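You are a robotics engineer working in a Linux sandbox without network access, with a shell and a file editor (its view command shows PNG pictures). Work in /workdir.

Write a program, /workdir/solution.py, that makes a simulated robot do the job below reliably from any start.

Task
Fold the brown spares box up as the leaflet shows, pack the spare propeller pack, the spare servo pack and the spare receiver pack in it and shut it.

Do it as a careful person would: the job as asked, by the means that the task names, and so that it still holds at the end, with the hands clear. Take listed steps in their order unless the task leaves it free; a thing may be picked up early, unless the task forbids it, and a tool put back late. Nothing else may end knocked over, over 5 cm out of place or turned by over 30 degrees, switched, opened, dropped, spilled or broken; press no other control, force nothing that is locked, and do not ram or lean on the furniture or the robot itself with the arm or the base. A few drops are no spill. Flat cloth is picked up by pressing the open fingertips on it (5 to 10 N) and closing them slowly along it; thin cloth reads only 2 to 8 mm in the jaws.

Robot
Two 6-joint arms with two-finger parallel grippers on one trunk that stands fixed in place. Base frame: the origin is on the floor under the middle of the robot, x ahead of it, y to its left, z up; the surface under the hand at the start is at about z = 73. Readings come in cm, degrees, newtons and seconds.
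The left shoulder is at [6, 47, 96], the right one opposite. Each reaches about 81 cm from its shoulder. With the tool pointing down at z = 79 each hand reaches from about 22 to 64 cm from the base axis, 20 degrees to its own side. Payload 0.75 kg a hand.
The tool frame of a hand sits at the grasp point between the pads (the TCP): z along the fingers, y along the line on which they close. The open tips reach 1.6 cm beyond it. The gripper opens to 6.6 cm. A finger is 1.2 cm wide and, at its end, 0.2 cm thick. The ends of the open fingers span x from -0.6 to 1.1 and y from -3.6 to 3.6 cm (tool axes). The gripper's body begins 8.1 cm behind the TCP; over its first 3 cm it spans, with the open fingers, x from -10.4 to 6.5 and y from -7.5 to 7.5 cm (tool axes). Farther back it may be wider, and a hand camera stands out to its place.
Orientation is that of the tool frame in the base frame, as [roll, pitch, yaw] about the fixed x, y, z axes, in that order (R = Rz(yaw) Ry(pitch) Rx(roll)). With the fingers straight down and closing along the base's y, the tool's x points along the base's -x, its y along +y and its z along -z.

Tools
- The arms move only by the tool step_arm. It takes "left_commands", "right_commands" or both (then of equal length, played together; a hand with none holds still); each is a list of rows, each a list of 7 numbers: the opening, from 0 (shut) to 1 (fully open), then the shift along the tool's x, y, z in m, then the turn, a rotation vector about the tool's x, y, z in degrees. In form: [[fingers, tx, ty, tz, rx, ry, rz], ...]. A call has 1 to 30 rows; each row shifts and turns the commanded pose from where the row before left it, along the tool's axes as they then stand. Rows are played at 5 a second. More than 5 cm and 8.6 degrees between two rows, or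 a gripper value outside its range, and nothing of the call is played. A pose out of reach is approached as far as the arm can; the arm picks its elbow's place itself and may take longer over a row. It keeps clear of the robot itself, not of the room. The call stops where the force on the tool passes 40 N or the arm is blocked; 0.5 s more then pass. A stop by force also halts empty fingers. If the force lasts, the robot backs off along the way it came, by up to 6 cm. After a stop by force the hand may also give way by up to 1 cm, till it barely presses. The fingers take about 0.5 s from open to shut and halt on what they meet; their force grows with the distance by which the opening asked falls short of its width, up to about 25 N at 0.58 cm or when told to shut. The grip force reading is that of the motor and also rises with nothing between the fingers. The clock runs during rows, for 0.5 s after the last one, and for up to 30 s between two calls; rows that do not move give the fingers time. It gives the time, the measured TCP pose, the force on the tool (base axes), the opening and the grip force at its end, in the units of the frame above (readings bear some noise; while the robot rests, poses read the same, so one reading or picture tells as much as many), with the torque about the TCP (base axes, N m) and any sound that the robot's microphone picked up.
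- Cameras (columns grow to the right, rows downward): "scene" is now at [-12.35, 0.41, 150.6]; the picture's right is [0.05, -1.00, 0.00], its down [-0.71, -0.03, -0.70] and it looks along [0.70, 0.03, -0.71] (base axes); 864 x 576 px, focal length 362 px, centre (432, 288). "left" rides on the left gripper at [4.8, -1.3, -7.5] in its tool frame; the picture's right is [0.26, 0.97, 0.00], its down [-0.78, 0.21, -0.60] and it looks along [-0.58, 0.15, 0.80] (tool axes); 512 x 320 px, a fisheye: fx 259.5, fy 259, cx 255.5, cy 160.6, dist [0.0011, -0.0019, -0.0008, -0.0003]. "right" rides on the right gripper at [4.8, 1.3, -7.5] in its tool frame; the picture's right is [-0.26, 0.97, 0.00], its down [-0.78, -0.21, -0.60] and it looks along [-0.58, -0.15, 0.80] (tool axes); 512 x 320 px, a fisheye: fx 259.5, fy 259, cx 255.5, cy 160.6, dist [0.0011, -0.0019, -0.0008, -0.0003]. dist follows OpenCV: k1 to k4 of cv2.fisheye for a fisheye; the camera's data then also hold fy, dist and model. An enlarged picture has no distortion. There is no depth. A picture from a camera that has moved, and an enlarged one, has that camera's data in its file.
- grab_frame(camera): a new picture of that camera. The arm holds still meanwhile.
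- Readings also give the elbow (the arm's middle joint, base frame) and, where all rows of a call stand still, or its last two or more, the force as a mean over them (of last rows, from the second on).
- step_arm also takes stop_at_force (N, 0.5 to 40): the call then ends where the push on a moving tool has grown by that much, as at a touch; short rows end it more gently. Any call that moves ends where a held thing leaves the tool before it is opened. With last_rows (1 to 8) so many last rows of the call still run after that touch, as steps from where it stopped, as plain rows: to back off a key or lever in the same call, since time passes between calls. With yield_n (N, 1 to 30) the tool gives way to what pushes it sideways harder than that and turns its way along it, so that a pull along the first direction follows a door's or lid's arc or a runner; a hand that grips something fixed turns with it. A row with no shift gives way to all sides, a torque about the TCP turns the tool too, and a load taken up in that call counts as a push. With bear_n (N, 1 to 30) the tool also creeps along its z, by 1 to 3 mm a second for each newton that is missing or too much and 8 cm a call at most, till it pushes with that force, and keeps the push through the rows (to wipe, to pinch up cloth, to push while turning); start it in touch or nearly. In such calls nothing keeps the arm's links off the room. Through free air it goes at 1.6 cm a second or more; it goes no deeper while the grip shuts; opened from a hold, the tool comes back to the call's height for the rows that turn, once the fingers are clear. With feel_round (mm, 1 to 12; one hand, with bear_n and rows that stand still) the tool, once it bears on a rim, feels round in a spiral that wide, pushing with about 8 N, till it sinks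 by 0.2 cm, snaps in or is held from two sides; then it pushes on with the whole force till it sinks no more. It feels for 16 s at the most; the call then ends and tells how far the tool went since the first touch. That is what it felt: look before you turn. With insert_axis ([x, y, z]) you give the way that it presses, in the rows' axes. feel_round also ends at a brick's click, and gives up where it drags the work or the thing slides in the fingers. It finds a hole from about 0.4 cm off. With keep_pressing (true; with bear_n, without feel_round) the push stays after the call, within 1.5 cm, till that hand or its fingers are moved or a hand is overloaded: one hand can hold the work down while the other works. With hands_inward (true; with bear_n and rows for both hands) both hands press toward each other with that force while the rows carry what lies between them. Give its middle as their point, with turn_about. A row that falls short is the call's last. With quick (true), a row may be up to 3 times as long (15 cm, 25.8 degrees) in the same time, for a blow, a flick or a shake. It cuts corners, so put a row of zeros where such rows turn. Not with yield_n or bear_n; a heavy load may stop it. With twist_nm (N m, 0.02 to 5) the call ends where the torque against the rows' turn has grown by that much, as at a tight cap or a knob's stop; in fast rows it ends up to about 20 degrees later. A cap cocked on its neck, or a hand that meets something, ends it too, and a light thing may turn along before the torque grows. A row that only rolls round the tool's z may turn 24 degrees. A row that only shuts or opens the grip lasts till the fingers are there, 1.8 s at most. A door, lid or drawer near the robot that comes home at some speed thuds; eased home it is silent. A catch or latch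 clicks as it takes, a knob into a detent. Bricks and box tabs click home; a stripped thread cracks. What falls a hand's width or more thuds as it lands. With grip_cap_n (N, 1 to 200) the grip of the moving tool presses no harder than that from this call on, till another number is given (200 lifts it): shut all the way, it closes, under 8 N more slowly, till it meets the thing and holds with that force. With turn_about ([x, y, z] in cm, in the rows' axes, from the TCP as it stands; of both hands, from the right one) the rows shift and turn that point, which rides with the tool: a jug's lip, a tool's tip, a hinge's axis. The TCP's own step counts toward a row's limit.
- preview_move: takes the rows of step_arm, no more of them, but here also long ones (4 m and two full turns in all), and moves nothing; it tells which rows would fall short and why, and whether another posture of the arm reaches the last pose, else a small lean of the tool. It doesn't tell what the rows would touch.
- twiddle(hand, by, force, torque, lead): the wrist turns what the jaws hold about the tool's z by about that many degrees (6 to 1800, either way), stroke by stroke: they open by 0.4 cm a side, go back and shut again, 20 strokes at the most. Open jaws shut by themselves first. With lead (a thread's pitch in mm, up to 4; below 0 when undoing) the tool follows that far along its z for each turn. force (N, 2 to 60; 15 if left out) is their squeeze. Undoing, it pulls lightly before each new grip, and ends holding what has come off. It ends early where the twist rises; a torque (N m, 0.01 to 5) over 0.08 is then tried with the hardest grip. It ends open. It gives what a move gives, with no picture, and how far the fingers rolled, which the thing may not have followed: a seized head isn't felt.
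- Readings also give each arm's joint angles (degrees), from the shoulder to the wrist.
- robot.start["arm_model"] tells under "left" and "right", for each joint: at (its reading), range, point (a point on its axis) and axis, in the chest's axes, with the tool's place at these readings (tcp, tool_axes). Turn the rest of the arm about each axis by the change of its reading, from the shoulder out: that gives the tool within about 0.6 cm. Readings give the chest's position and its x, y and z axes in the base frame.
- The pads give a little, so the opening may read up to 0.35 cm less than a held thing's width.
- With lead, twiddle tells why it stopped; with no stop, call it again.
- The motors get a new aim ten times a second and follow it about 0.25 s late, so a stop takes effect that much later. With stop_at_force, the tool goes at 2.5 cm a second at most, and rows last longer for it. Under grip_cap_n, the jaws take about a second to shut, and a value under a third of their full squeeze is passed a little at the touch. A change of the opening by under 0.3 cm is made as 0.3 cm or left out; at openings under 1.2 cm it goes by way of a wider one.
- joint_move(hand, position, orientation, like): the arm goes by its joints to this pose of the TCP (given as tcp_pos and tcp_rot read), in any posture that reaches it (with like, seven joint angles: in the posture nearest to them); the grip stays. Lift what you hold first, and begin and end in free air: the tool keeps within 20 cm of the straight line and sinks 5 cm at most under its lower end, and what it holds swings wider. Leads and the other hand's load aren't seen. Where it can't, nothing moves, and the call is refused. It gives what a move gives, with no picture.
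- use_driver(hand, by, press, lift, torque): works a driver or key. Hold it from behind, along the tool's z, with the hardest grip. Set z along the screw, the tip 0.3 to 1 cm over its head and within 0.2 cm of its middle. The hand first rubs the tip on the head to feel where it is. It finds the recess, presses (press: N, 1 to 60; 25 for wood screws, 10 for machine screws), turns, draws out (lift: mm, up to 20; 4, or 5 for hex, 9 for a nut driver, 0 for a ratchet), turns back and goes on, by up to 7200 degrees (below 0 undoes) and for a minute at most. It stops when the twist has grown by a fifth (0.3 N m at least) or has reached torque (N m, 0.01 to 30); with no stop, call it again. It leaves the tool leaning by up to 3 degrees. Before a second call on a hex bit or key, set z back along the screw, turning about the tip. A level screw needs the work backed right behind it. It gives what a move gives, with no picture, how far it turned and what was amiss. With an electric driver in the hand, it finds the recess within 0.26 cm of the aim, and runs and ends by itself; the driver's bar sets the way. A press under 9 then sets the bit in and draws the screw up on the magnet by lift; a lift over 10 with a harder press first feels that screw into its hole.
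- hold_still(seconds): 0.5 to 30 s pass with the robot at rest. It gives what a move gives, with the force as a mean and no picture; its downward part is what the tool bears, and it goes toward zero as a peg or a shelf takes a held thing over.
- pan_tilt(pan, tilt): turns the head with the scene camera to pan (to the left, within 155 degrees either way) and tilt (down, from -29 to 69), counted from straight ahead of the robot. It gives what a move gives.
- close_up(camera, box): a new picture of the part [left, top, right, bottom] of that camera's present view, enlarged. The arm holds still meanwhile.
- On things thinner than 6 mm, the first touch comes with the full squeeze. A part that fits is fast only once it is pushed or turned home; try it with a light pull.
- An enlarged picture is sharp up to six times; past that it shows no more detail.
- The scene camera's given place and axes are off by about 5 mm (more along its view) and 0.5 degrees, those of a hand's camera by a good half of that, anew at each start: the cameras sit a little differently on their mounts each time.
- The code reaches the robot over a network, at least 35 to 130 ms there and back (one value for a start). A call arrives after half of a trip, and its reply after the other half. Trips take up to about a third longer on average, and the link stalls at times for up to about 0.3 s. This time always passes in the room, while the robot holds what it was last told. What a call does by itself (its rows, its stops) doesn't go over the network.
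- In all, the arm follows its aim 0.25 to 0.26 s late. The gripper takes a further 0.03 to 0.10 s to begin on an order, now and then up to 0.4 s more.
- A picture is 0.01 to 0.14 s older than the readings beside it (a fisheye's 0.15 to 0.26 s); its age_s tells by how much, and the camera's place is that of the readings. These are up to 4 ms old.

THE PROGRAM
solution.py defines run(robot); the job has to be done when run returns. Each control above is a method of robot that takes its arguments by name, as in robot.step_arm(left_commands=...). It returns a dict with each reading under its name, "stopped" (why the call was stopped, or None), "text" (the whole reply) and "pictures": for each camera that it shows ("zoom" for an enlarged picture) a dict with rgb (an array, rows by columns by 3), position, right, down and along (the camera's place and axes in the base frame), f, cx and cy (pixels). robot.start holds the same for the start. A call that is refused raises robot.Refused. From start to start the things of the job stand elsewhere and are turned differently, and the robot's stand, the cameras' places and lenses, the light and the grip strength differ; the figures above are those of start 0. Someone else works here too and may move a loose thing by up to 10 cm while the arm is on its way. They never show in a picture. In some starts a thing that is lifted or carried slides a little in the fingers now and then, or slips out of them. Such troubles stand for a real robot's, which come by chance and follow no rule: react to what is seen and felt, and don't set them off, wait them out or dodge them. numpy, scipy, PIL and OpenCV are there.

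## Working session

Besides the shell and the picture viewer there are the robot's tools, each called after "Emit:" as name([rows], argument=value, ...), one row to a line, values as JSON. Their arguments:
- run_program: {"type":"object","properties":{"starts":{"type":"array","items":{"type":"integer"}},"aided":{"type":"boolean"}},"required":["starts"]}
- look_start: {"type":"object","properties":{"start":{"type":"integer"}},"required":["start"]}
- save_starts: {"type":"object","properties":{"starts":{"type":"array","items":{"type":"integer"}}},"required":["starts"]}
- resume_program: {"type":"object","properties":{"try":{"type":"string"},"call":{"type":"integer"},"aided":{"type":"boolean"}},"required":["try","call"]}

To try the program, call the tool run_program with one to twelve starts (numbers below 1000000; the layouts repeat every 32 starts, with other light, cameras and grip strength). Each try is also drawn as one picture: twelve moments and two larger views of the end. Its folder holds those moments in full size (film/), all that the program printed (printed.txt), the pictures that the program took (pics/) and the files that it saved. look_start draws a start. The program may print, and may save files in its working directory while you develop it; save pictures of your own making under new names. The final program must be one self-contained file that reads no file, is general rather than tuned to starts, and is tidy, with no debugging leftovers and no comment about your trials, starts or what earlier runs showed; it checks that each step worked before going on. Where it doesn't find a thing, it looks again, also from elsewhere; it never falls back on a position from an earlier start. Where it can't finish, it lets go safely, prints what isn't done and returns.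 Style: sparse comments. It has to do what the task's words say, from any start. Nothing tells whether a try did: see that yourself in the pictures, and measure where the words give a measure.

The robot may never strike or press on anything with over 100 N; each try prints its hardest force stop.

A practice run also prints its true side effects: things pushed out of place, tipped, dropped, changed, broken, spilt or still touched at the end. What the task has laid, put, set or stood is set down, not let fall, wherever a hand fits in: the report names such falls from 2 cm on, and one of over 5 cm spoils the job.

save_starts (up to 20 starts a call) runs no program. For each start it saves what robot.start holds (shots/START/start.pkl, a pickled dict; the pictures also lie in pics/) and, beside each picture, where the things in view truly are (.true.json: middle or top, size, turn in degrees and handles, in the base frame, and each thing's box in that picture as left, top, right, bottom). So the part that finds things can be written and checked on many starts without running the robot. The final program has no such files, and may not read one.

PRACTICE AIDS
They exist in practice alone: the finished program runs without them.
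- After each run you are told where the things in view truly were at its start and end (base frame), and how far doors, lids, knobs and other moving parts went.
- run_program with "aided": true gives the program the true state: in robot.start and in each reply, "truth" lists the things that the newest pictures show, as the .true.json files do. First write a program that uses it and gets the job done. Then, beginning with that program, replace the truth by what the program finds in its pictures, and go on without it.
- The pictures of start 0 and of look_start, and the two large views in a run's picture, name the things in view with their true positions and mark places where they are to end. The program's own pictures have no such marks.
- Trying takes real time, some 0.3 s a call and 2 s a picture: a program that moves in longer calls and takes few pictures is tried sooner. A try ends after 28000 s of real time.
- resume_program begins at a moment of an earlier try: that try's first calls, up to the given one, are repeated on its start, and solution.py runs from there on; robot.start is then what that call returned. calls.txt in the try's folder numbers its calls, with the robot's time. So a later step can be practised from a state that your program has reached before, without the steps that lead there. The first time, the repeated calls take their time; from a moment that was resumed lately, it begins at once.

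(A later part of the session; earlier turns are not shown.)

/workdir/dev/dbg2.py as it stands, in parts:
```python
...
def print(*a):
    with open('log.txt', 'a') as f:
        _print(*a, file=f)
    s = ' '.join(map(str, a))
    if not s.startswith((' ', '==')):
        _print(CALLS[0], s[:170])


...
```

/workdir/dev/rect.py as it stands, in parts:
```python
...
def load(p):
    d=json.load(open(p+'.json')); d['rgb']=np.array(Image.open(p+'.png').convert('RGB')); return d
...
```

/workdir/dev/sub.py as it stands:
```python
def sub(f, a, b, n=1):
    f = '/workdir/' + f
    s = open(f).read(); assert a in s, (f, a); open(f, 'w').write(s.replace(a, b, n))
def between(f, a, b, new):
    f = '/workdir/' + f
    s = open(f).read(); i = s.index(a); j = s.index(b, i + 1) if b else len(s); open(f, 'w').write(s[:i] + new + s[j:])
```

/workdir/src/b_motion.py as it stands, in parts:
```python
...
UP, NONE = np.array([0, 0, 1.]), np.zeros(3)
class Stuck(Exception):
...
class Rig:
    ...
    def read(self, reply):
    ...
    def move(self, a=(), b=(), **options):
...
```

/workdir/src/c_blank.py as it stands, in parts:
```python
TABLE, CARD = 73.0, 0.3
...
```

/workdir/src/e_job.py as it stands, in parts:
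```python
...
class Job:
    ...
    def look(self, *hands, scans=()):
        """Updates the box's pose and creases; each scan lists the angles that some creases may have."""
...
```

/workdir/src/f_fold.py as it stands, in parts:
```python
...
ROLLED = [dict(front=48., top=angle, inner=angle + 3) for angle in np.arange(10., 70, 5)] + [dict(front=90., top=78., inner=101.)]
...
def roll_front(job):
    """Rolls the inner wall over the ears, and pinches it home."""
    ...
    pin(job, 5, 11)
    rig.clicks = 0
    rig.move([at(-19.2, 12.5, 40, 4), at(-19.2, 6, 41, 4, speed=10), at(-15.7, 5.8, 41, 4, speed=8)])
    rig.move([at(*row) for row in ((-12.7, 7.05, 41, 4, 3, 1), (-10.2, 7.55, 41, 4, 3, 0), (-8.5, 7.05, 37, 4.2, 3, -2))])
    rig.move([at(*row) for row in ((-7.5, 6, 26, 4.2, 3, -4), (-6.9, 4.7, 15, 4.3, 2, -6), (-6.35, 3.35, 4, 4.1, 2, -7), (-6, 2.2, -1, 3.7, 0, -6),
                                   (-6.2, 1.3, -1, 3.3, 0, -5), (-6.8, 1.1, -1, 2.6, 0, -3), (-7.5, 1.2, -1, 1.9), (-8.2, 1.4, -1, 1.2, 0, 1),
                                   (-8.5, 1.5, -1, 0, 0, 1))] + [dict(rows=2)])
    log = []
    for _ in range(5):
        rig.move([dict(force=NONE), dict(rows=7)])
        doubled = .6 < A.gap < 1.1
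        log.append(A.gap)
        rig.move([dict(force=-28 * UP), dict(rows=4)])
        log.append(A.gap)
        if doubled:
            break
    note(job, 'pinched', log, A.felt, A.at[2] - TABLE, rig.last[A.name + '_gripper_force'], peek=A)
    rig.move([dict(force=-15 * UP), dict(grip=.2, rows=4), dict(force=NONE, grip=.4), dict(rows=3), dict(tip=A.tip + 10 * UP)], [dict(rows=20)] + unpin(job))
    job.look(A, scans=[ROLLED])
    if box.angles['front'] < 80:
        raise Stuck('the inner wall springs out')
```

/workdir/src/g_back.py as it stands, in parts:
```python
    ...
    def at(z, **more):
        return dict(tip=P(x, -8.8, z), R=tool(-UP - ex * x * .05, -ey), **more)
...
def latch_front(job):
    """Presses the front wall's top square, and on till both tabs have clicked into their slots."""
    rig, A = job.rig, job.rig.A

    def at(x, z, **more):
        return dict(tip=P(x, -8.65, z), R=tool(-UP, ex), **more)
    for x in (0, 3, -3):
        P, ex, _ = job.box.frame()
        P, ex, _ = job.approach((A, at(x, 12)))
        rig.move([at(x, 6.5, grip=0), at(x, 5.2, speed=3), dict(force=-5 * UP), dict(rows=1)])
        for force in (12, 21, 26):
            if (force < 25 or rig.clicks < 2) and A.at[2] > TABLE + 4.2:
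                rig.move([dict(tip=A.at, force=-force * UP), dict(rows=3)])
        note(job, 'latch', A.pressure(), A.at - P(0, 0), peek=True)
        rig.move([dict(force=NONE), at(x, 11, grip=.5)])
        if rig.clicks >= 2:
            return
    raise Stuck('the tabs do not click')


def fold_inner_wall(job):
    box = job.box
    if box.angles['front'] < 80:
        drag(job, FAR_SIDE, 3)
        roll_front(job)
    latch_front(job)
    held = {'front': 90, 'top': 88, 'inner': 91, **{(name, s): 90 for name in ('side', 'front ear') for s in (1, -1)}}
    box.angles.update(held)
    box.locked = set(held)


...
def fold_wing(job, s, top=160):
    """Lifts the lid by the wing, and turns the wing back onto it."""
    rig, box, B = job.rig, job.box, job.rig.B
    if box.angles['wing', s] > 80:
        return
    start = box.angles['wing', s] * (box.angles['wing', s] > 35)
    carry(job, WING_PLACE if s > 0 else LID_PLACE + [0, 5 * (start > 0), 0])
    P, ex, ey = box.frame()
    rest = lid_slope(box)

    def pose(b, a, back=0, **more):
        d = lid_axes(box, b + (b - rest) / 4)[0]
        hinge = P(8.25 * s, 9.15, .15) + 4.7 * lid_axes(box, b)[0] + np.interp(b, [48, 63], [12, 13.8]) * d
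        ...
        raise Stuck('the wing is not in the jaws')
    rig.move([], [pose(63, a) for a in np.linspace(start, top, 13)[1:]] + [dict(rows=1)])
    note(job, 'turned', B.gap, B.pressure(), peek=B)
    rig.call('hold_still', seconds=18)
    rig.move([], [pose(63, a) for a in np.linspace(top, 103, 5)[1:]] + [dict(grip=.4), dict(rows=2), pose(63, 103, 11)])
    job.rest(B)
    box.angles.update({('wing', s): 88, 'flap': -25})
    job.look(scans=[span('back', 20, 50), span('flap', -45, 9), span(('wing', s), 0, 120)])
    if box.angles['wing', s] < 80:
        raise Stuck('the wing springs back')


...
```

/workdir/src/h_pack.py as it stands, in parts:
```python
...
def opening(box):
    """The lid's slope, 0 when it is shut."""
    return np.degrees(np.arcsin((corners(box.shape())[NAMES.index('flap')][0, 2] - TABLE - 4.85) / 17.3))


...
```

```bash
cd /workdir && cat dev/r2.py | head -120
```

```text
def steps_from(job, first, last=99):
    for k, (what, step, creases) in list(enumerate(steps(job)))[first:last + 1]:
        if not achieve(job, what, step, creases):
            print('GAVE UP', what)
            job.withdraw()
            job.zoom(np.vstack(corners(job.box.shape())))
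            return
        keep(job, f'{k} {what}')
```

```bash
cd /workdir && cat dev/mk2.sh; ls dev; cat dev/dbg2.py 2>/dev/null
```

```text
#!/bin/bash
# mk2.sh RUNFILE [state.pkl]: dev build with debugging hooks
cd /workdir; cat src/[a-y]_*.py dev/dbg2.py > solution.py
if [ -n "$2" ]; then python3 - "$2" >> solution.py <<'P'
import sys, pickle, zlib, base64
s = pickle.load(open(sys.argv[1], 'rb')); s['scene'] = {k: v for k, v in s['scene'].items() if k != 'rgb'}
print('\nBLOB =', repr(base64.b85encode(zlib.compress(pickle.dumps(s))).decode()))
P
fi
cat $1 >> solution.py; python3 -m py_compile solution.py
ba.py
back.py
blank.py
body.py
cal.py
dbg.py
dbg2.py
dry.py
dry2.py
exp1.py
exp2.py
exp3.py
exp4.py
exp5.py
fitcal.py
fitk.py
geo.py
go.sh
gox.sh
kin.py
last.sh
lib.py
lib2.py
mk.sh
mk2.sh
mont.py
motion.py
off.py
pack.py
plot.py
plotcal.py
pnp.py
r.py
r2.py
rect.py
rect2.py
regress.py
scan.py
see.py
sub.py
tops.py
tray.py
v.py
warm.py
x_lift.py
x_top.py


import pickle
SHORT = {'right side': ('side', 1), 'left side': ('side', -1), 'right front ear': ('front ear', 1), 'left front ear': ('front ear', -1), 'front wall': 'front', 'wall top': 'top',
         'inner wall': 'inner', 'right back ear': ('back ear', 1), 'left back ear': ('back ear', -1), 'back wall': 'back', 'lid': 'lid', 'right lid wing': ('wing', 1),
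         'left lid wing': ('wing', -1), 'lid flap': 'flap'}
ABBR = dict(zip(SHORT.values(), 'rs ls rfe lfe fw top iw rbe lbe bw lid rw lw flap'.split()))
TRUE, SEEN, SAID, DRY, CALLS, VIEWS = {}, {}, {}, False, [0], []
np.set_printoptions(suppress=True, precision=1, linewidth=200)
_call, _look, _view = Rig.call, Job.look, View.__init__


_print = print


def print(*a):
    with open('log.txt', 'a') as f:
        _print(*a, file=f)
    s = ' '.join(map(str, a))
    if not s.startswith((' ', '==')):
        _print(CALLS[0], s[:170])


def fmt(v):
    if isinstance(v, (tuple, list, np.ndarray)):
        return '[' + ' '.join(f'{x:.1f}'.replace('.0', '').replace('-0 ', '0 ') if abs(x) < 5 or not isinstance(v, np.ndarray) else f'{x:.0f}' for x in v) + ']'
    return f'{v:.2f}' if isinstance(v, float) else str(v)


def call(self, control, **k):
    CALLS[0] += 1
    FLIP[0] = self.flip[1, 1]
    reply = _call(self, control, **k)
    TRUE.update({x['name']: x for x in reply.get('truth', [])})
    odd = [l for l in reply['text'].splitlines() if l.startswith(('heard', 'stopped')) or 'out of reach' in l]
    if odd or reply['stopped']:
        print(f'  >>{CALLS[0]}', (reply['stopped'] or '')[:110], *[l[:110] for l in odd if not l.startswith('stopped')])
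    return reply


def true_angles(job):
    m = int(job.rig.flip[1, 1])
    return {(v if isinstance(v, str) else (v[0], v[1] * m)): TRUE['brown spares box ' + k]['now'] for k, v in SHORT.items() if 'brown spares box ' + k in TRUE}


def true_pose(job):
    b = TRUE['brown spares box']
    p = np.array([*b['centre'][:2], b['yaw']])
    return p if job.rig.flip[1, 1] > 0 else p * [1, -1, -1] + [0, 0, 180]


def note(job, label, *values, peek=None):
    s = ''
    if peek and TRUE and PEEK:
        job.rig.call('grab_frame', camera=peek.name) if peek is not True else job.zoom(np.vstack(corners(job.box.shape())))
        now = true_angles(job)
        s = ' '.join(f'{ABBR[k]}={a:.0f}' for k, a in now.items() if abs(a - SEEN.get(k, 0)) > 2.5)
        SEEN.update(now)
    print(f' {CALLS[0]} {label}', *map(fmt, values), s)


def view(self, rig, picture, hand=None):
    _view(self, rig, picture, hand)
    self.saved = dict(picture=picture, hand=hand and hand.side, reply={k: v for k, v in rig.last.items() if k not in ('pictures', 'truth')}, call=CALLS[0])


def look(self, *hands, scans=()):
    box = self.box
    before = dict(pose=box.pose.copy(), angles=dict(box.angles))
    try:
        _look(self, *hands, scans=scans)
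    finally:
        if not DRY:
            q = sum((np.abs(e.errors(box.shape())) < .17).sum() for e in box.found) / max(40, sum(len(e.seen) for e in box.found))
            true = true_angles(self) if TRUE else box.angles
            d = (box.pose - true_pose(self) + 180) % 360 - 180 if TRUE else NONE
            s = ' '.join(f'{ABBR[k]}={a:.0f}' + (f'({box.angles[k] - a:+.0f})' if abs(box.angles[k] - a) > 1.5 else '') for k, a in true.items()
                         if abs(a - SAID.get(k, (0, 0))[0]) > 2.5 or abs(box.angles[k] - a - SAID.get(k, (0, 0))[1]) > 3 or any(k in x[0] for x in scans))
            SAID.update({k: (a, box.angles[k] - a) for k, a in true.items() if ' ' + ABBR[k] + '=' in ' ' + s})
            SEEN.update(true)
            if s or np.abs(d - SAID.get('d', 9)).max() > .45 or apart(box.pose, SAID.get('pose', NONE)) > 1 or q < .7:
                print(f' {CALLS[0]} look {box.pose[0]:.1f},{box.pose[1]:.1f},{box.pose[2]:.0f} e{fmt(d)} q{q:.2f}', s)
                SAID.update(d=d, pose=box.pose)
            with open('looks.pkl', 'ab') as f:
                pickle.dump(dict(call=CALLS[0], before=before, scans=scans, views=[e.view.saved for e in box.found], true=true, pose=box.pose, angles=dict(box.angles),
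                                 true_pose=box.pose - d, fix=(self.rig.head, self.rig.A.fix, self.rig.B.fix), flip=self.rig.flip), f)


_find = Pack.find


def find(self, view):
    ok = _find(self, view)
    t = TRUE.get(f'spare {self.name} pack')
    if t:
        m = FLIP[0]
        true = np.array([t['centre'][0], t['centre'][1] * m, t['yaw'] * m])
        d = (self.pose - true + 90) % 180 - 90 if ok else NONE
        if not ok or np.abs(d / [1, 1, 6]).max() > .8 or np.linalg.norm(true[:2] - SAID.get(self.name, NONE[:2])) > .7 or t['tilt'] > 3:
            print(f' {CALLS[0]} find {self.name} {"hand" if view.hand else "head"} {ok} true {true[0]:.1f},{true[1]:.1f},{true[2]:.0f} z{t["centre"][2]:.1f} tilt{t["tilt"]} e{fmt(d)} m{self.misfit:.2f}')
        SAID[self.name] = true[:2]
    return ok


Pack.find, FLIP = find, [1]


def keep(job, name):
    """State for a resumed run."""
    state = dict(fix=(job.rig.head, job.rig.A.fix, job.rig.B.fix), flip=job.rig.flip, pose=job.box.pose, angles=job.box.angles, table=job.table and vars(job.table),
                 packs=[p.pose for p in job.packs], scene={k: v for k, v in job.scene.items() if k != 'rgb'}, hands=[{k: getattr(h, k) for k in ('q', 'cmd', 'tip', 'R', 'lead', 'force', 'grip')} for h in job.rig.hands],
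                 calls=CALLS[0], locked=job.box.locked, clicks=job.rig.clicks, extra={k: v for k, v in vars(job).items() if k not in ('rig', 'box', 'table', 'packs', 'scene')})
    pickle.dump(state, open(f'state_{CALLS[0]}.pkl', 'wb'))
    print(f'== {name} @{CALLS[0]}')


def resume(robot, blob):
    import base64, zlib
    state = pickle.loads(zlib.decompress(base64.b85decode(blob)))
    job = Job(robot)
    job.rig = rig = Rig(robot, robot.start, state['flip'][1, 1] < 0)
    rig.head, rig.A.fix, rig.B.fix = state['fix']
    rig.sync()
    for h, saved in zip(rig.hands, state['hands']):
        vars(h).update(saved)
    job.box.pose, job.box.angles, job.scene, CALLS[0] = state['pose'], state['angles'], state['scene'], state['calls']
    job.scene['rgb'] = np.zeros((576, 864, 3), np.uint8)
    job.table = Table.__new__(Table)
    vars(job.table).update(state['table'])
    vars(job).update({'long_end': int(state['flip'][1, 1]), **state['extra']}, laden=None)
    job.box.locked, rig.clicks = state.get('locked', set()), state.get('clicks', 0)
    for p, pose in zip(job.packs, state['packs']):
        p.pose = pose
    return job


PEEK = True
Rig.call, Job.look, View.__init__ = call, look, view
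```

```bash
cd /workdir && python3 - <<'P'
import json,glob
f=sorted(glob.glob('shots/0/pics/*scene*.true.json'))[0]
d=json.load(open(f))
d=d if isinstance(d,list) else d.get('things',d)
for x in d:
    if 'inner' in x['name'] or x['name']=='brown spares box' or 'top' in x['name']: print(x)
P
cat runs/089_start54/printed.txt; ls runs/089_start54/pics | sed -n '1,400p' | tail -30
```

```text
{'name': 'brown spares box', 'centre': [49.1, 5.0, 73.1], 'size': [17.3, 18.3, 0.3], 'yaw': 174.0, 'tilt': 0, 'foot_top_z': [73.0, 73.3], 'box': [386, 302, 462, 361]}
{'name': 'brown spares box inner wall', 'centre': [50.8, 21.8, 73.1], 'handles': [[51.0, 23.3, 73.1]], 'moves': 'turns', 'axis': [0.99, -0.1, 0.0], 'pivot': [50.6, 19.5, 73.1], 'now': 0.0, 'shut_open': [90.0, 0.0], 'box': [350, 300, 381, 348]}
{'name': 'brown spares box wall top', 'centre': [50.6, 19.2, 73.1], 'moves': 'turns', 'axis': [0.99, -0.1, 0.0], 'pivot': [50.5, 18.8, 73.1], 'now': -0.0, 'shut_open': [90.0, 0.0], 'box': [366, 301, 383, 349]}
322 fold the top and the inner wall over, till the tabs click: the tabs do not click
358 fold the top and the inner wall over, till the tabs click: the tabs do not click
391 fold the top and the inner wall over, till the tabs click: the tabs do not click
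391 GAVE UP fold the top and the inner wall over, till the tabs click
392_zoom.json
392_zoom.png
395_zoom.json
395_zoom.png
396_left.json
396_left.png
402_zoom.json
402_zoom.png
409_zoom.json
409_zoom.png
411_zoom.json
411_zoom.png
412_left.json
412_left.png
417_zoom.json
417_zoom.png
420_zoom.json
420_zoom.png
421_left.json
421_left.png
427_zoom.json
427_zoom.png
430_zoom.json
430_zoom.png
431_left.json
431_left.png
436_zoom.json
436_zoom.png
444_zoom.json
444_zoom.png
```

```bash
cd /workdir && cp solution.py bak/sol_089.py && cat > solution.py <<'P'
def run(robot):
    def show(tag, r):
        print(tag, r.get('time_s'), r.get('left_finger_gap'), [l for l in r['text'].splitlines() if 'heard' in l],
              [(x['name'][17:], x['now']) for x in r.get('truth', []) if x['name'].endswith(('inner wall', 'wall top'))])
    show('start', robot.start)
    show('hold', robot.hold_still(seconds=1))
    show('frame', robot.grab_frame(camera='left'))
    show('hold', robot.hold_still(seconds=3))
    show('frame', robot.grab_frame(camera='left'))
P
```

```text
(no output)
```

Emit:
resume_program(try="089_start54", call=290, aided=true)

```text
start 54: the program ran to its end; ended at 505 s after 4 calls; force stops 0; side effects: spares box is still touched; spares box front is still touched; spares box inner is still touched; picture: runs/090_start54/film.png
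truly, at the start (base frame, cm): brown spares box middle [48.0, 0.5, 73.1], turned -173.0 degrees; spare propeller pack middle [38.5, -38.8, 73.9], turned 112.0 degrees; brown spares box inside top [48.1, 0.3, 73.3], turned -173.0 degrees; spare servo pack middle [33.7, 28.1, 74.0], turned 169.0 degrees; spare receiver pack middle [66.0, 23.9, 74.0], turned 19.0 degrees; brown spares box right back ear middle [38.5, -12.2, 73.1], turned to 0.0 degrees (shut 90.0, open 0.0); brown spares box right lid wing middle [40.9, -23.4, 73.1], turned to 0.0 degrees (shut 90.0, open 0.0); brown spares box back wall middle [49.4, -11.0, 73.1], turned to -0.0 degrees (shut 90.0, open 0.0); brown spares box lid middle [50.8, -21.9, 73.1], turned to 0.0 degrees (shut 90.0, open 0.0); brown spares box right front ear middle [35.7, 10.8, 73.1], turned to -0.0 degrees (shut 90.0, open 0.0); brown spares box right side middle [37.1, -0.9, 73.1], turned to 0.0 degrees (shut 90.0, open 0.0); brown spares box lid flap middle [52.1, -32.4, 73.1], turned to 0.0 degrees (shut 90.0, open 0.0); brown spares box wall top middle [46.3, 14.6, 73.1], turned to -0.0 degrees (shut 90.0, open 0.0); brown spares box inner wall middle [46.0, 17.2, 73.1], turned to 0.0 degrees (shut 90.0, open 0.0); brown spares box front wall middle [46.6, 11.9, 73.1], turned to -0.0 degrees (shut 90.0, open 0.0); brown spares box left lid wing middle [60.8, -21.0, 73.1], turned to 0.0 degrees (shut 90.0, open 0.0)
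truly, at the end (base frame, cm): brown spares box middle [37.4, 3.5, 73.1], turned -179.0 degrees; spare propeller pack middle [38.8, -42.2, 73.9], turned -179.0 degrees; brown spares box inside top [37.4, 3.3, 73.3], turned -179.0 degrees; spare servo pack middle [34.3, 31.1, 74.0], turned -180.0 degrees; spare receiver pack middle [66.0, 23.9, 74.0], turned 19.0 degrees; brown spares box front wall middle [37.2, 12.6, 75.5], turned to 90.4 degrees (shut 90.0, open 0.0); brown spares box inner wall middle [37.2, 12.0, 75.6], turned to 101.0 degrees (shut 90.0, open 0.0); brown spares box wall top middle [37.2, 12.2, 77.9], turned to 79.5 degrees (shut 90.0, open 0.0); brown spares box back wall middle [37.7, -8.1, 73.1], turned to 0.0 degrees (shut 90.0, open 0.0); brown spares box left front ear middle [43.0, 12.4, 75.6], turned to 89.9 degrees (shut 90.0, open 0.0); brown spares box right side middle [28.7, 3.2, 75.5], turned to 88.8 degrees (shut 90.0, open 0.0); brown spares box right back ear middle [28.0, -8.1, 75.5], turned to -22.2 degrees (shut 90.0, open 0.0); brown spares box left side middle [46.1, 3.7, 75.5], turned to 88.8 degrees (shut 90.0, open 0.0); brown spares box left back ear middle [47.3, -7.6, 75.5], turned to -19.2 degrees (shut 90.0, open 0.0); brown spares box lid middle [38.0, -19.0, 73.2], turned to -0.0 degrees (shut 90.0, open 0.0); brown spares box right lid wing middle [28.0, -19.6, 73.2], turned to 0.4 degrees (shut 90.0, open 0.0)
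truly, parts that move: brown spares box right back ear turns from 90 (shut) to 0 (open) degrees: 0 at the start, -47.9 to 0.3 on the way, -22.2 at the end; brown spares box right lid wing turns from 90 (shut) to 0 (open) degrees: 0 at the start, 0 to 0.4 on the way, 0.4 at the end; brown spares box back wall turns from 90 (shut) to 0 (open) degrees: -0 at the start, -0 to 4.7 on the way, 0 at the end; brown spares box lid turns from 90 (shut) to 0 (open) degrees: 0 at the start, -0.2 to 0.1 on the way, -0 at the end; brown spares box right front ear turns from 90 (shut) to 0 (open) degrees: -0 at the start, -48 to 159.3 on the way, 89.9 at the end; brown spares box right side turns from 90 (shut) to 0 (open) degrees: 0 at the start, 0 to 152.1 on the way, 88.8 at the end; brown spares box lid flap turns from 90 (shut) to 0 (open) degrees: 0 at the start, 0 to 0.5 on the way, 0.4 at the end; brown spares box wall top turns from 90 (shut) to 0 (open) degrees: -0 at the start, -0 to 93.5 on the way, 79.5 at the end
start 499.3 0.85 [] [('inner wall', 101.0), ('wall top', 79.5)]
hold 500.9 0.85 ['heard: click, click'] [('inner wall', 101.0), ('wall top', 79.5)]
frame None None [] [('inner wall', 101.0), ('wall top', 79.5)]
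hold 504.6 0.85 [] [('inner wall', 101.0), ('wall top', 79.5)]
frame None None [] [('inner wall', 101.0), ('wall top', 79.5)]
```

```bash
cd /workdir && cat src/h_pack.py
```

```text
SEATS = {1: {'servo': (3.3, -3, 90), 'receiver': (-3.3, -3, 90), 'propeller': (0, 4.6, 0)},
         -1: {'servo': (-3.3, 3.8, 90), 'receiver': (3.3, 3.8, 90), 'propeller': (0, -3.6, 0)}}
LID_SCANS = [[dict(back=back, lid=whole - back) for whole in np.arange(28, 114, 1.5) for back in np.interp(whole, (33, 92), (33, 50)) + np.array([-5, 0, 5])] +
             [dict(back=88., lid=lid) for lid in np.arange(70, 96, 1.5)], span('flap', 0, 54) + span('flap', 72, 90)]


def distance_to(mask):
    return cv2.distanceTransform((mask == 0).astype(np.uint8), cv2.DIST_L2, 5) * CELL


def footprint(things, margin):
    mask = np.zeros(GRID.shape[:2], np.uint8)
    for X in things:
        fill(mask, cv2.convexHull(X[:, :2].astype(np.float32))[:, 0], GRID[0, 0])
    return distance_to(mask) <= margin


def cells(X):
    k = np.clip(np.round((X[..., :2] - GRID[0, 0]) / CELL).astype(int), 0, np.array(GRID.shape[:2]) - 1)
    return k[..., 0], k[..., 1]


def hand_for(job, pack):
    return min(job.rig.hands, key=lambda h: np.linalg.norm(pack.pose[:2] - h.chain.s[:2]))


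def find_pack(job, pack):
    """Looks with the head, then with the arms out of the way, then with each hand over its half of the table."""
    rig = job.rig
    if pack.find(job.overview()):
        return
    job.rest()
    if pack.find(job.overview()):
        return
    for h in rig.hands:
        for x, y in ((33, 36), (36, 24), (42, 14)):
            rig.jump(h, **within_reach(h, np.array([x, y * h.side, TABLE + 26]), tool(-UP, [0, 1, 0])))
            if pack.find(job.view_from(h)) or pack.find(job.overview()):
                return
        job.rest(h)
    raise Stuck(f'the {pack.name} pack is not to be seen')


def room(job, h, tip, R):
    """How far the open hand stays from the card, the leaflet and the robot, and within the table."""
    X = tip + BODY @ R.T
    rim = points(job.box.shape(), RIM_PANEL, RIM[:, 0])
    foot = GRID[job.table.leaflet]
    leaflet = np.linalg.norm((X[:, :2] - (X[:, 2:] - TABLE) * [.2, 0])[:, None] - foot[::7], axis=2).min(initial=9)
    return min(np.linalg.norm(X[:, None] - rim[::3], axis=2).min(), leaflet, X[:, 0].min() - 14.3, 3 - np.linalg.norm(job.inboard(tip, R) - tip) / 2)


def grasps(h, tip, yaw):
    """The two upright tool turns that close across a pack lying at this yaw, if the wrist allows them."""
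    turns = [within_reach(h, tip, tool(-UP, s * rz(np.radians(yaw))[:, 1]), REACH + 1.5)['R'] for s in (1, -1)]
    return sorted((R for R in turns if abs(h.joints(tip, R)[5]) < 2.95), key=lambda R: abs(h.joints(tip, R)[5]))


def way_up(job, h, spot, R, height=9):
    """Waypoints from just over a pack up to that height, stepping in from the table's edge first."""
    return [dict(within_reach(h, tip, R), speed=7) for tip in (spot + 2.9 * UP, job.inboard(spot + 2.9 * UP, R), job.inboard(spot + height * UP, R))]


def pull_closer(job, h, pack):
    rig, (c, _) = job.rig, pack.axes()
    way = (h.chain.s - c) * [1, 1, 0]
    goal = c + unit(way * [1, .5, 0]) * (np.linalg.norm(way) - 51)
    R = within_reach(h, c + 2 * UP, tool(-UP, np.cross(way, UP)))['R']
    job.travel(h, c + 2 * UP + R @ [pack.size[0] / 3, 0, -10], R)
    if pack.find(job.view_from(h)) and np.linalg.norm(pack.axes()[0] - c) > 2:
        return
    c, top = pack.axes()[0], pack.size[2] * UP
    rig.go(h, [dict(grip=0), dict(tip=c + top + 1.5 * UP, R=R), dict(tip=c + top, speed=3), dict(force=-4 * UP), dict(rows=1),
               dict(tip=goal + top, speed=4), dict(force=NONE), dict(tip=goal + 14 * UP)])


def pick(job, pack):
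    """Takes the pack in the nearer hand, and returns that hand."""
    rig = job.rig
    find_pack(job, pack)
    for _ in range(6):
        h, (c, _) = hand_for(job, pack), pack.axes()
        if np.linalg.norm((c - h.chain.s)[:2]) > 56.5:
            pull_closer(job, h, pack)
            find_pack(job, pack)
            continue
        R = max(grasps(h, c + UP, pack.pose[2]), key=lambda R: room(job, h, c + UP, R))
        job.travel(h, c + 11 * UP + R[:, 0] * pack.size[0] / 3, R)
        rig.go(h, [dict(grip=1, rows=2), dict(rows=1)])
        before = pack.pose
        if not pack.find(job.view_from(h)):
            find_pack(job, pack)
        c, axes = pack.axes()
        if np.linalg.norm(before[:2] - c[:2]) > 2.5 or abs(axes[:, 1] @ R[:, 1]) < .9 or np.linalg.norm((h.tip - c)[:2]) > 11:
            continue
        R = tool(-UP, axes[:, 1] * np.sign(axes[:, 1] @ R[:, 1]))
        if in_tray(job, pack):
            rig.go(h, [dict(grip=loose(pack))])
            c = c + CARD * UP
        rig.go(h, way_up(job, h, c, R)[::-1] + [dict(tip=c + .6 * UP, R=R, speed=5), dict(grip=0, rows=3), dict(rows=2)])
        note(job, 'grip', pack.name, h.gap, h.felt)
        if holds(h, pack):
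            job.laden = h
            return h
        rig.go(h, [dict(grip=1), dict(rows=3)] + way_up(job, h, c, R))
        find_pack(job, pack)
    raise Stuck(f'the {pack.name} pack does not come into the jaws')


def loose(pack):
    return (pack.size[1] + 1.2) / OPEN


def holds(h, pack):
    return abs(h.gap - pack.size[1] + .1) < .5


def set_down(job, h, pack, spot, yaw, height):
    """Carries the pack at that height to the spot, and opens once it bears on something."""
    rig, R0 = job.rig, h.R
    R = min(grasps(h, spot + UP, yaw), key=lambda R: abs(h.joints(spot + UP, R)[5] - h.q[5]) / 20 - room(job, h, spot + 2 * UP, R))
    turn = h.joints(spot + UP, R)[5] - h.q[5] - (h.joints(spot + UP, R)[0] - h.q[0])
    path, down = way_up(job, h, h.tip - .6 * UP, R0, height), way_up(job, h, spot, R, height)[::-1]
    start, end = path[-1]['tip'], down[0]['tip']
    for share in np.linspace(0, 1, 13)[1:]:
        S = R0 @ rz(turn * share)
        path.append(within_reach(h, job.inboard(start + (end - start) * share, S), S))
    rig.go(h, path)
    if holds(h, pack):
        rig.go(h, down + [dict(tip=spot + .6 * UP, R=R, force=-2 * UP, speed=3), dict(rows=1)])
    note(job, 'set', h.gap, h.felt, h.at - h.tip)
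    job.laden = None
    if not holds(h, pack):
        raise Stuck(f'the {pack.name} pack has slipped')
    rig.go(h, [dict(grip=loose(pack), rows=2), dict(rows=3), dict(force=NONE)] + way_up(job, h, spot, R, max(11, height)))


def work_area(job, margin):
    """What the blank and the fingers will sweep."""
    near, start = side_place(job, 1), job.box.pose
    path = [a + (b - a) * share for a, b in ((start, near), (near, FAR_SIDE)) for share in np.linspace(0, 1, 9)] + [BACK_PLACE]
    area = footprint([X for pose in path for X in corners(shape_of(pose, {}))], margin)
    for pose, x, y in ((near, (13, 16), (-7, -2)), (FAR_SIDE, (-16, -13), (-7, -2)), (FAR_SIDE, (-2, 2), (-23, -19)), (BACK_PLACE, (-2, 2), (34, 38.5))):
        area |= footprint([block(x, y, [0]) @ rz(np.radians(pose[2])).T + [*pose[:2], 0]], margin)
    return area


def in_the_way(job, pack, margin=1.4):
    return (work_area(job, margin) & footprint([pack.corners()], 0)).any()


def parking_place(job, pack):
    """The nearest free place within reach, with wide margins if the table allows them."""
    h = hand_for(job, pack)
    spots = GRID[::2, ::2].reshape(-1, 2)
    spots = spots[(np.linalg.norm(spots - h.chain.s[:2], axis=1) < 55.5) & (spots[:, 0] > max(27, job.table.near + 2))]
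    others = [other.corners() for other in job.packs if other is not pack]
    for margin in (1.8, 1, .4):
        taken = work_area(job, margin) | footprint(others, 1.5 + margin) | (distance_to(job.table.leaflet) < 4 + 2 * margin)
        clear, options = distance_to(taken | (distance_to(job.table.top) > 1.8 - margin)), []
        for yaw in (pack.pose[2], 0, 45, 90, 135):
            rim = (block(np.linspace(-.5, .5, 9), (-.5, 0, .5), [0]) * pack.size) @ rz(np.radians(yaw)).T
            gap = clear[cells(spots[:, None] + rim[:, :2])].min(1)
            cost = np.linalg.norm(spots - pack.pose[:2], axis=1) - 12 * np.minimum(gap, 2) + 100 * (gap == 0)
            options.append((cost.min(), *spots[cost.argmin()], yaw))
        cost, *pose = min(options)
        if cost < 60:
            return np.array(pose)
    raise Stuck(f'there is no room for the {pack.name} pack')


def park(job, pack):
    x, y, yaw = parking_place(job, pack)
    h = pick(job, pack)
    set_down(job, h, pack, np.array([x, y, TABLE]), yaw, 4)
    job.rest(h)
    find_pack(job, pack)


def make_room(job):
    for pack in job.packs:
        find_pack(job, pack)
    job.map_table()
    job.long_end = -hand_for(job, job.packs[-1]).side
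    for pack in job.packs:
        if in_the_way(job, pack):
            park(job, pack)


def in_tray(job, pack):
    P, ex, ey = job.box.frame()
    return bool((np.abs((pack.corners() - P(0, .2)) @ np.c_[ex, ey]) < 8.7).all())


def fetch_tray(job):
    if apart(job.box.pose, LID_PLACE) > 3:
        carry(job, LID_PLACE)
    release_tray(job)


def seat(job, pack):
    """The long pack lies at the end of the tray that is toward the hand that brings it."""
    x, y, yaw = SEATS[job.long_end][pack.name]
    return job.box.frame()[0](x, y, CARD), job.box.pose[2] + yaw


def seated(job, pack):
    find_pack(job, pack)
    spot, yaw = seat(job, pack)
    return np.linalg.norm(pack.pose[:2] - spot[:2]) < 1.3 and abs(sincos(pack.pose[2] - yaw)[0]) < .2


def stow(job, pack):
    fetch_tray(job)
    job.rest()
    if seated(job, pack):
        return
    h = pick(job, pack)
    job.look()
    P, _, ey = job.box.frame()
    over_lid = (h.tip - P(0, 0)) @ ey > 9
    set_down(job, h, pack, *seat(job, pack), np.vstack(corners(job.box.shape()))[:, 2].max() - TABLE + 3 if over_lid else 7.2)
    job.rest(h)
    job.look()
    if not seated(job, pack):
        raise Stuck(f'the {pack.name} pack does not lie in its place')


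def opening(box):
    """The lid's slope, 0 when it is shut."""
    return np.degrees(np.arcsin((corners(box.shape())[NAMES.index('flap')][0, 2] - TABLE - 4.85) / 17.3))


def from_back(box, y, z, lean, fy=0, fz=0, speed=6):
    P, _, ey = box.frame()
    return dict(tip=P(0, y, z), R=tool(-ey * tan(lean) - UP, -ey), grip=0, force=fy * ey + fz * UP, speed=speed)


def from_front(box, y, z, fy=0, fz=0, speed=3, lean=47, gap=3.6, finger=1):
    P, _, ey = box.frame()
    return dict(tip=P(0, y, z), R=tool(ey * tan(lean) - UP, -ey), grip=gap / OPEN, finger=finger, force=fy * ey + fz * UP, speed=speed)


def tip_lid(job):
    """Hand B tips the lid over till the wings are in, while A backs the tray."""
    rig, box = job.rig, job.box
    A, B = rig.hands
    front, back = functools.partial(from_front, box), functools.partial(from_back, box)

    def on_lid(slope, lean):
        sn, cs = sincos(slope)
        return back(9.05 - 5 * cs + .3 * sn, 4.85 + 5 * sn + .3 * cs, lean, -5 * sn, -6 * cs, 4)
    job.approach((A, front(-15, 11)), (B, back(38, 22, 78)))
    rig.move([front(-11.6, 3.3, speed=8, gap=0), front(-10, 3.3, gap=0)], [back(38, 22, 78), back(37, 9.2, 78, speed=10), back(25, 9.2, 78, speed=8)])
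    rig.move([dict(rows=6), front(-9.7, 3.3, 2, gap=0)], [back(17.7, 11.2, 78), back(12.7, 11.2, 76), back(9.3, 10.2, 72, -3), dict(rows=1)])
    rig.move([], [on_lid(slope, lean) for slope, lean in ((80, 65), (65, 52), (50, 40), (35, 25), (27, 18))] + [dict(rows=1)])
    rig.move([front(-12, 4, gap=0), front(-16, 8.5, speed=8), front(-15, 13.5, speed=8)])
    aim = 27
    box.angles.update(back=89, lid=69)
    for _ in range(4):
        job.look(A, scans=[span('lid', 45, 84)])
        note(job, 'opening', opening(box), B.felt)
        if abs(opening(box) - 21.5) < 2:
            return
        aim += np.clip(.8 * (21.5 - opening(box)), -6, 6)
        rig.move([], [on_lid(aim, 18), dict(rows=1)])
    raise Stuck('the lid does not come down')


def tuck_flap(job):
    """Hand A takes the lid over by the flap, and steers that in behind the front wall while B backs the tray."""
    rig, box = job.rig, job.box
    A, B = rig.hands
    front, back = functools.partial(from_front, box), functools.partial(from_back, box)
    P, _, ey = box.frame()
    spot = points(box.shape(), [NAMES.index('flap')], np.array([[0, 33.8, 0]]))[0] - P(0, 0)
    y, z = spot @ ey, spot[2]

    def keep_up(h):
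        return h.force + np.clip(3 * (h.tip - h.at) @ ey, -2, 2) * ey
    rig.move([front(y - .5, z + 3, speed=6), front(y - .2, z + .4), front(y + .3, z - .1, 2, -1), dict(rows=1)])
    note(job, 'A on', (y, z), (A.at - A.tip) * 10, A.felt, peek=A)
    rig.move([], [dict(force=NONE), dict(tip=B.tip + 1.5 * UP), back(10.8, 7, 30), back(10.7, 4, 40), back(9.3, 3.8, 40, -3, speed=3), dict(rows=1)])
    for y, z, gap in ((-8.3, z - .1, 3.6), (-7.7, z - .2, 3.6), (-7.5, 9, 3.6), (-7.6, 8.2, 3.5), (-7.7, 7.3, 3.3), (-7.8, 6.3, 2.9), (-7.9, 5.45, 2.5)):
        rig.move([dict(front(y, z, gap=gap), force=keep_up(A)), dict(rows=1)], [dict(force=keep_up(B)), dict(rows=1)])
        note(job, 'tuck', ((A.finger(1) - P(0, 0)) @ ey, A.finger(1)[2] - TABLE, A.force @ ey, -A.felt @ ey, (B.at - P(0, 0)) @ ey, B.force @ ey), peek=True)
    rig.move([front(-6.2, 7.2, 0, -1, lean=lean, gap=gap, finger=-1) for lean, gap in ((38, 2.7), (27, 3.2), (15, 4.5))], [back(9.35, 3.8, 40, -1)])
    box.angles.update(back=88, lid=84, flap=88)
    job.look(A, scans=[LID_SCANS[0][-18:], LID_SCANS[1]])
    if not tucked(box):
        raise Stuck('the flap is not inside')


def tucked(box):
    return opening(box) < 12 and box.angles['flap'] > 60


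def lift_lid(job):
    """Hooks a flap that has stayed outside, and lets the lid spring open."""
    front = functools.partial(from_front, job.box, lean=60, gap=OPEN, speed=6)
    job.approach((job.rig.A, front(-16, 9)))
    job.rig.move([front(-14, 2.4), front(-9.5, 2.4), front(-9.4, 7), front(-8, 12), front(-7, 15), front(-15, 16)])
    job.rest()
    job.look(scans=LID_SCANS)
    if opening(job.box) < 30:
        raise Stuck('the lid does not open again')


def shut_lid(job):
    rig, box = job.rig, job.box
    front, back = functools.partial(from_front, box, lean=15, gap=4.5, finger=-1), functools.partial(from_back, box)
    if tucked(box):
        job.approach((rig.A, front(-6.3, 14)), (rig.B, back(13, 11, 40)))
        rig.move([front(-6.3, 9, speed=6)], [back(10.7, 4, 40), back(9.4, 3.8, 40, -1, speed=3)])
    else:
        if opening(box) < 30 and box.angles['back'] > 70:
            lift_lid(job)
        for pack in job.packs:
            stow(job, pack)
        tip_lid(job)
        tuck_flap(job)
    rig.move([front(-6.3, 5.1, 0, -3), dict(rows=2), front(-6.3, 5.1, 0, -6), dict(rows=3)])
    note(job, 'down', rig.A.felt, rig.A.finger(-1)[2] - TABLE, peek=True)
    rig.move([dict(force=NONE), front(-6.5, 8), front(-11, 15, speed=10)], [dict(force=NONE), back(12, 4, 40), back(16, 12, 40)])
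    box.angles.update(back=88, lid=92, flap=85)
    job.rest()
    job.look(scans=LID_SCANS)
    if not tucked(box) or opening(box) > 4:
        raise Stuck('the lid does not stay down')
```

```bash
cd /workdir && for f in runs/089_start*/log.txt; do echo $f; sed -n '/== 10 /,$p' $f | grep -o "^ [0-9]* \(look\|turned\|opening\)\|[rl]w=[-0-9]*\(([-+0-9]*)\)\?\|[rl]s=[-0-9]*\(([-+0-9]*)\)\?" | tr '\n' ' ' | sed 's/ [0-9]* look / |/g; s/| *| */|/g; s/| *| */|/g' | cut -c1-420; echo; done
```

```text
runs/089_start51/log.txt
 | 397 turned rw=151  |rw=91  | 410 turned lw=154  |lw=92  |488 opening  |

runs/089_start52/log.txt
 |383 turned rw=153  |rw=92  | 396 turned lw=154  |lw=92  |479 opening  |

runs/089_start54/log.txt

runs/089_start55/log.txt
 | 399 turned rw=153  |rw=92  | 412 turned lw=154  |lw=92  |496 opening  |

runs/089_start56/log.txt
 |387 turned rw=155  |rw=93  |400 turned lw=154  |lw=92  |488 opening  | 491 opening  |

runs/089_start57/log.txt
 |400 turned rw=154  |rw=92  | 413 turned lw=154  |lw=92  |498 opening  |

runs/089_start59/log.txt
 | 377 turned rw=153  |rw=92  | 390 turned lw=154  |lw=92  |475 opening  |

runs/089_start61/log.txt
 | 438 turned rw=151  |rw=93  | 451 turned lw=152  |lw=91  |528 opening  |
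```

```bash
cd /workdir && python3 - <<'P'
exec(open('/workdir/dev/sub.py').read())
sub('src/f_fold.py', """    for _ in range(5):
        rig.move([dict(force=NONE), dict(rows=7)])""", """    for _ in range(9):
        rig.move([dict(force=NONE), dict(rows=7)])""")
sub('src/f_fold.py', """A.at[2] - TABLE, rig.last[A.name + '_gripper_force'], peek=A)""", """A.at[2] - TABLE, rig.last[A.name + '_gripper_force'])""")
sub('src/f_fold.py', """    job.look(A, scans=[ROLLED])
    if box.angles['front'] < 80:
        raise Stuck('the inner wall springs out')
""", """    job.look(A, scans=[ROLLED])
""")
sub('src/g_back.py', """        if rig.clicks >= 2:
            return
    raise Stuck('the tabs do not click')
""", """        if rig.clicks >= 2:
            return
    print('The tabs were not heard to click.')
    job.look(A, scans=[ROLLED])
""")
sub('src/g_back.py', """        roll_front(job)
    latch_front(job)
""", """        roll_front(job)
    if box.angles['front'] > 80:
        latch_front(job)
    if box.angles['front'] < 80:
        raise Stuck('the inner wall springs out')
""")
sub('src/g_back.py', """    if box.angles['wing', s] > 80:
        return""", """    if box.angles['wing', s] > 85:
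        return""")
sub('src/g_back.py', """    if box.angles['wing', s] < 80:
        raise""", """    if box.angles['wing', s] < 85:
        raise""")
sub('src/h_pack.py', """        if abs(opening(box) - 21.5) < 2:
            return
""", """        if abs(opening(box) - 21.5) < 2:
            return
        if opening(box) > 38:
            break
""")
P
ls runs/089_start52/state_*; grep "==" runs/089_start52/log.txt; cat dev/gox.sh
```

```text
runs/089_start52/state_155.pkl
runs/089_start52/state_215.pkl
runs/089_start52/state_232.pkl
runs/089_start52/state_249.pkl
runs/089_start52/state_282.pkl
runs/089_start52/state_309.pkl
runs/089_start52/state_333.pkl
runs/089_start52/state_352.pkl
runs/089_start52/state_374.pkl
runs/089_start52/state_387.pkl
runs/089_start52/state_401.pkl
runs/089_start52/state_410.pkl
runs/089_start52/state_429.pkl
runs/089_start52/state_450.pkl
runs/089_start52/state_465.pkl
runs/089_start52/state_505.pkl
runs/089_start52/state_67.pkl
runs/089_start52/state_94.pkl
== 0 find the box @67
== 1 make room for folding @94
== 2 fold up the right side @155
== 3 fold up the left side @215
== 4 fold in the right front ear @232
== 5 fold in the left front ear @249
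== 6 fold up the front wall @282
== 7 fold the top and the inner wall over, till the tabs click @309
== 8 fold in the right back ear @333
== 9 fold in the left back ear @352
== 10 fold up the back wall @374
== 11 fold in the right wing @387
== 12 fold in the left wing @401
== 13 fold the flap @410
== 14 pack the servo pack @429
== 15 pack the receiver pack @450
== 16 pack the propeller pack @465
== 17 shut the lid @505
#!/bin/bash
# gox.sh EXTRAFILE 'statement' state.pkl
cd /workdir; (cat dev/r2.py $1; echo; echo "def run(robot):"; echo "    $2") > /tmp/rr.py; dev/mk2.sh /tmp/rr.py $3
```

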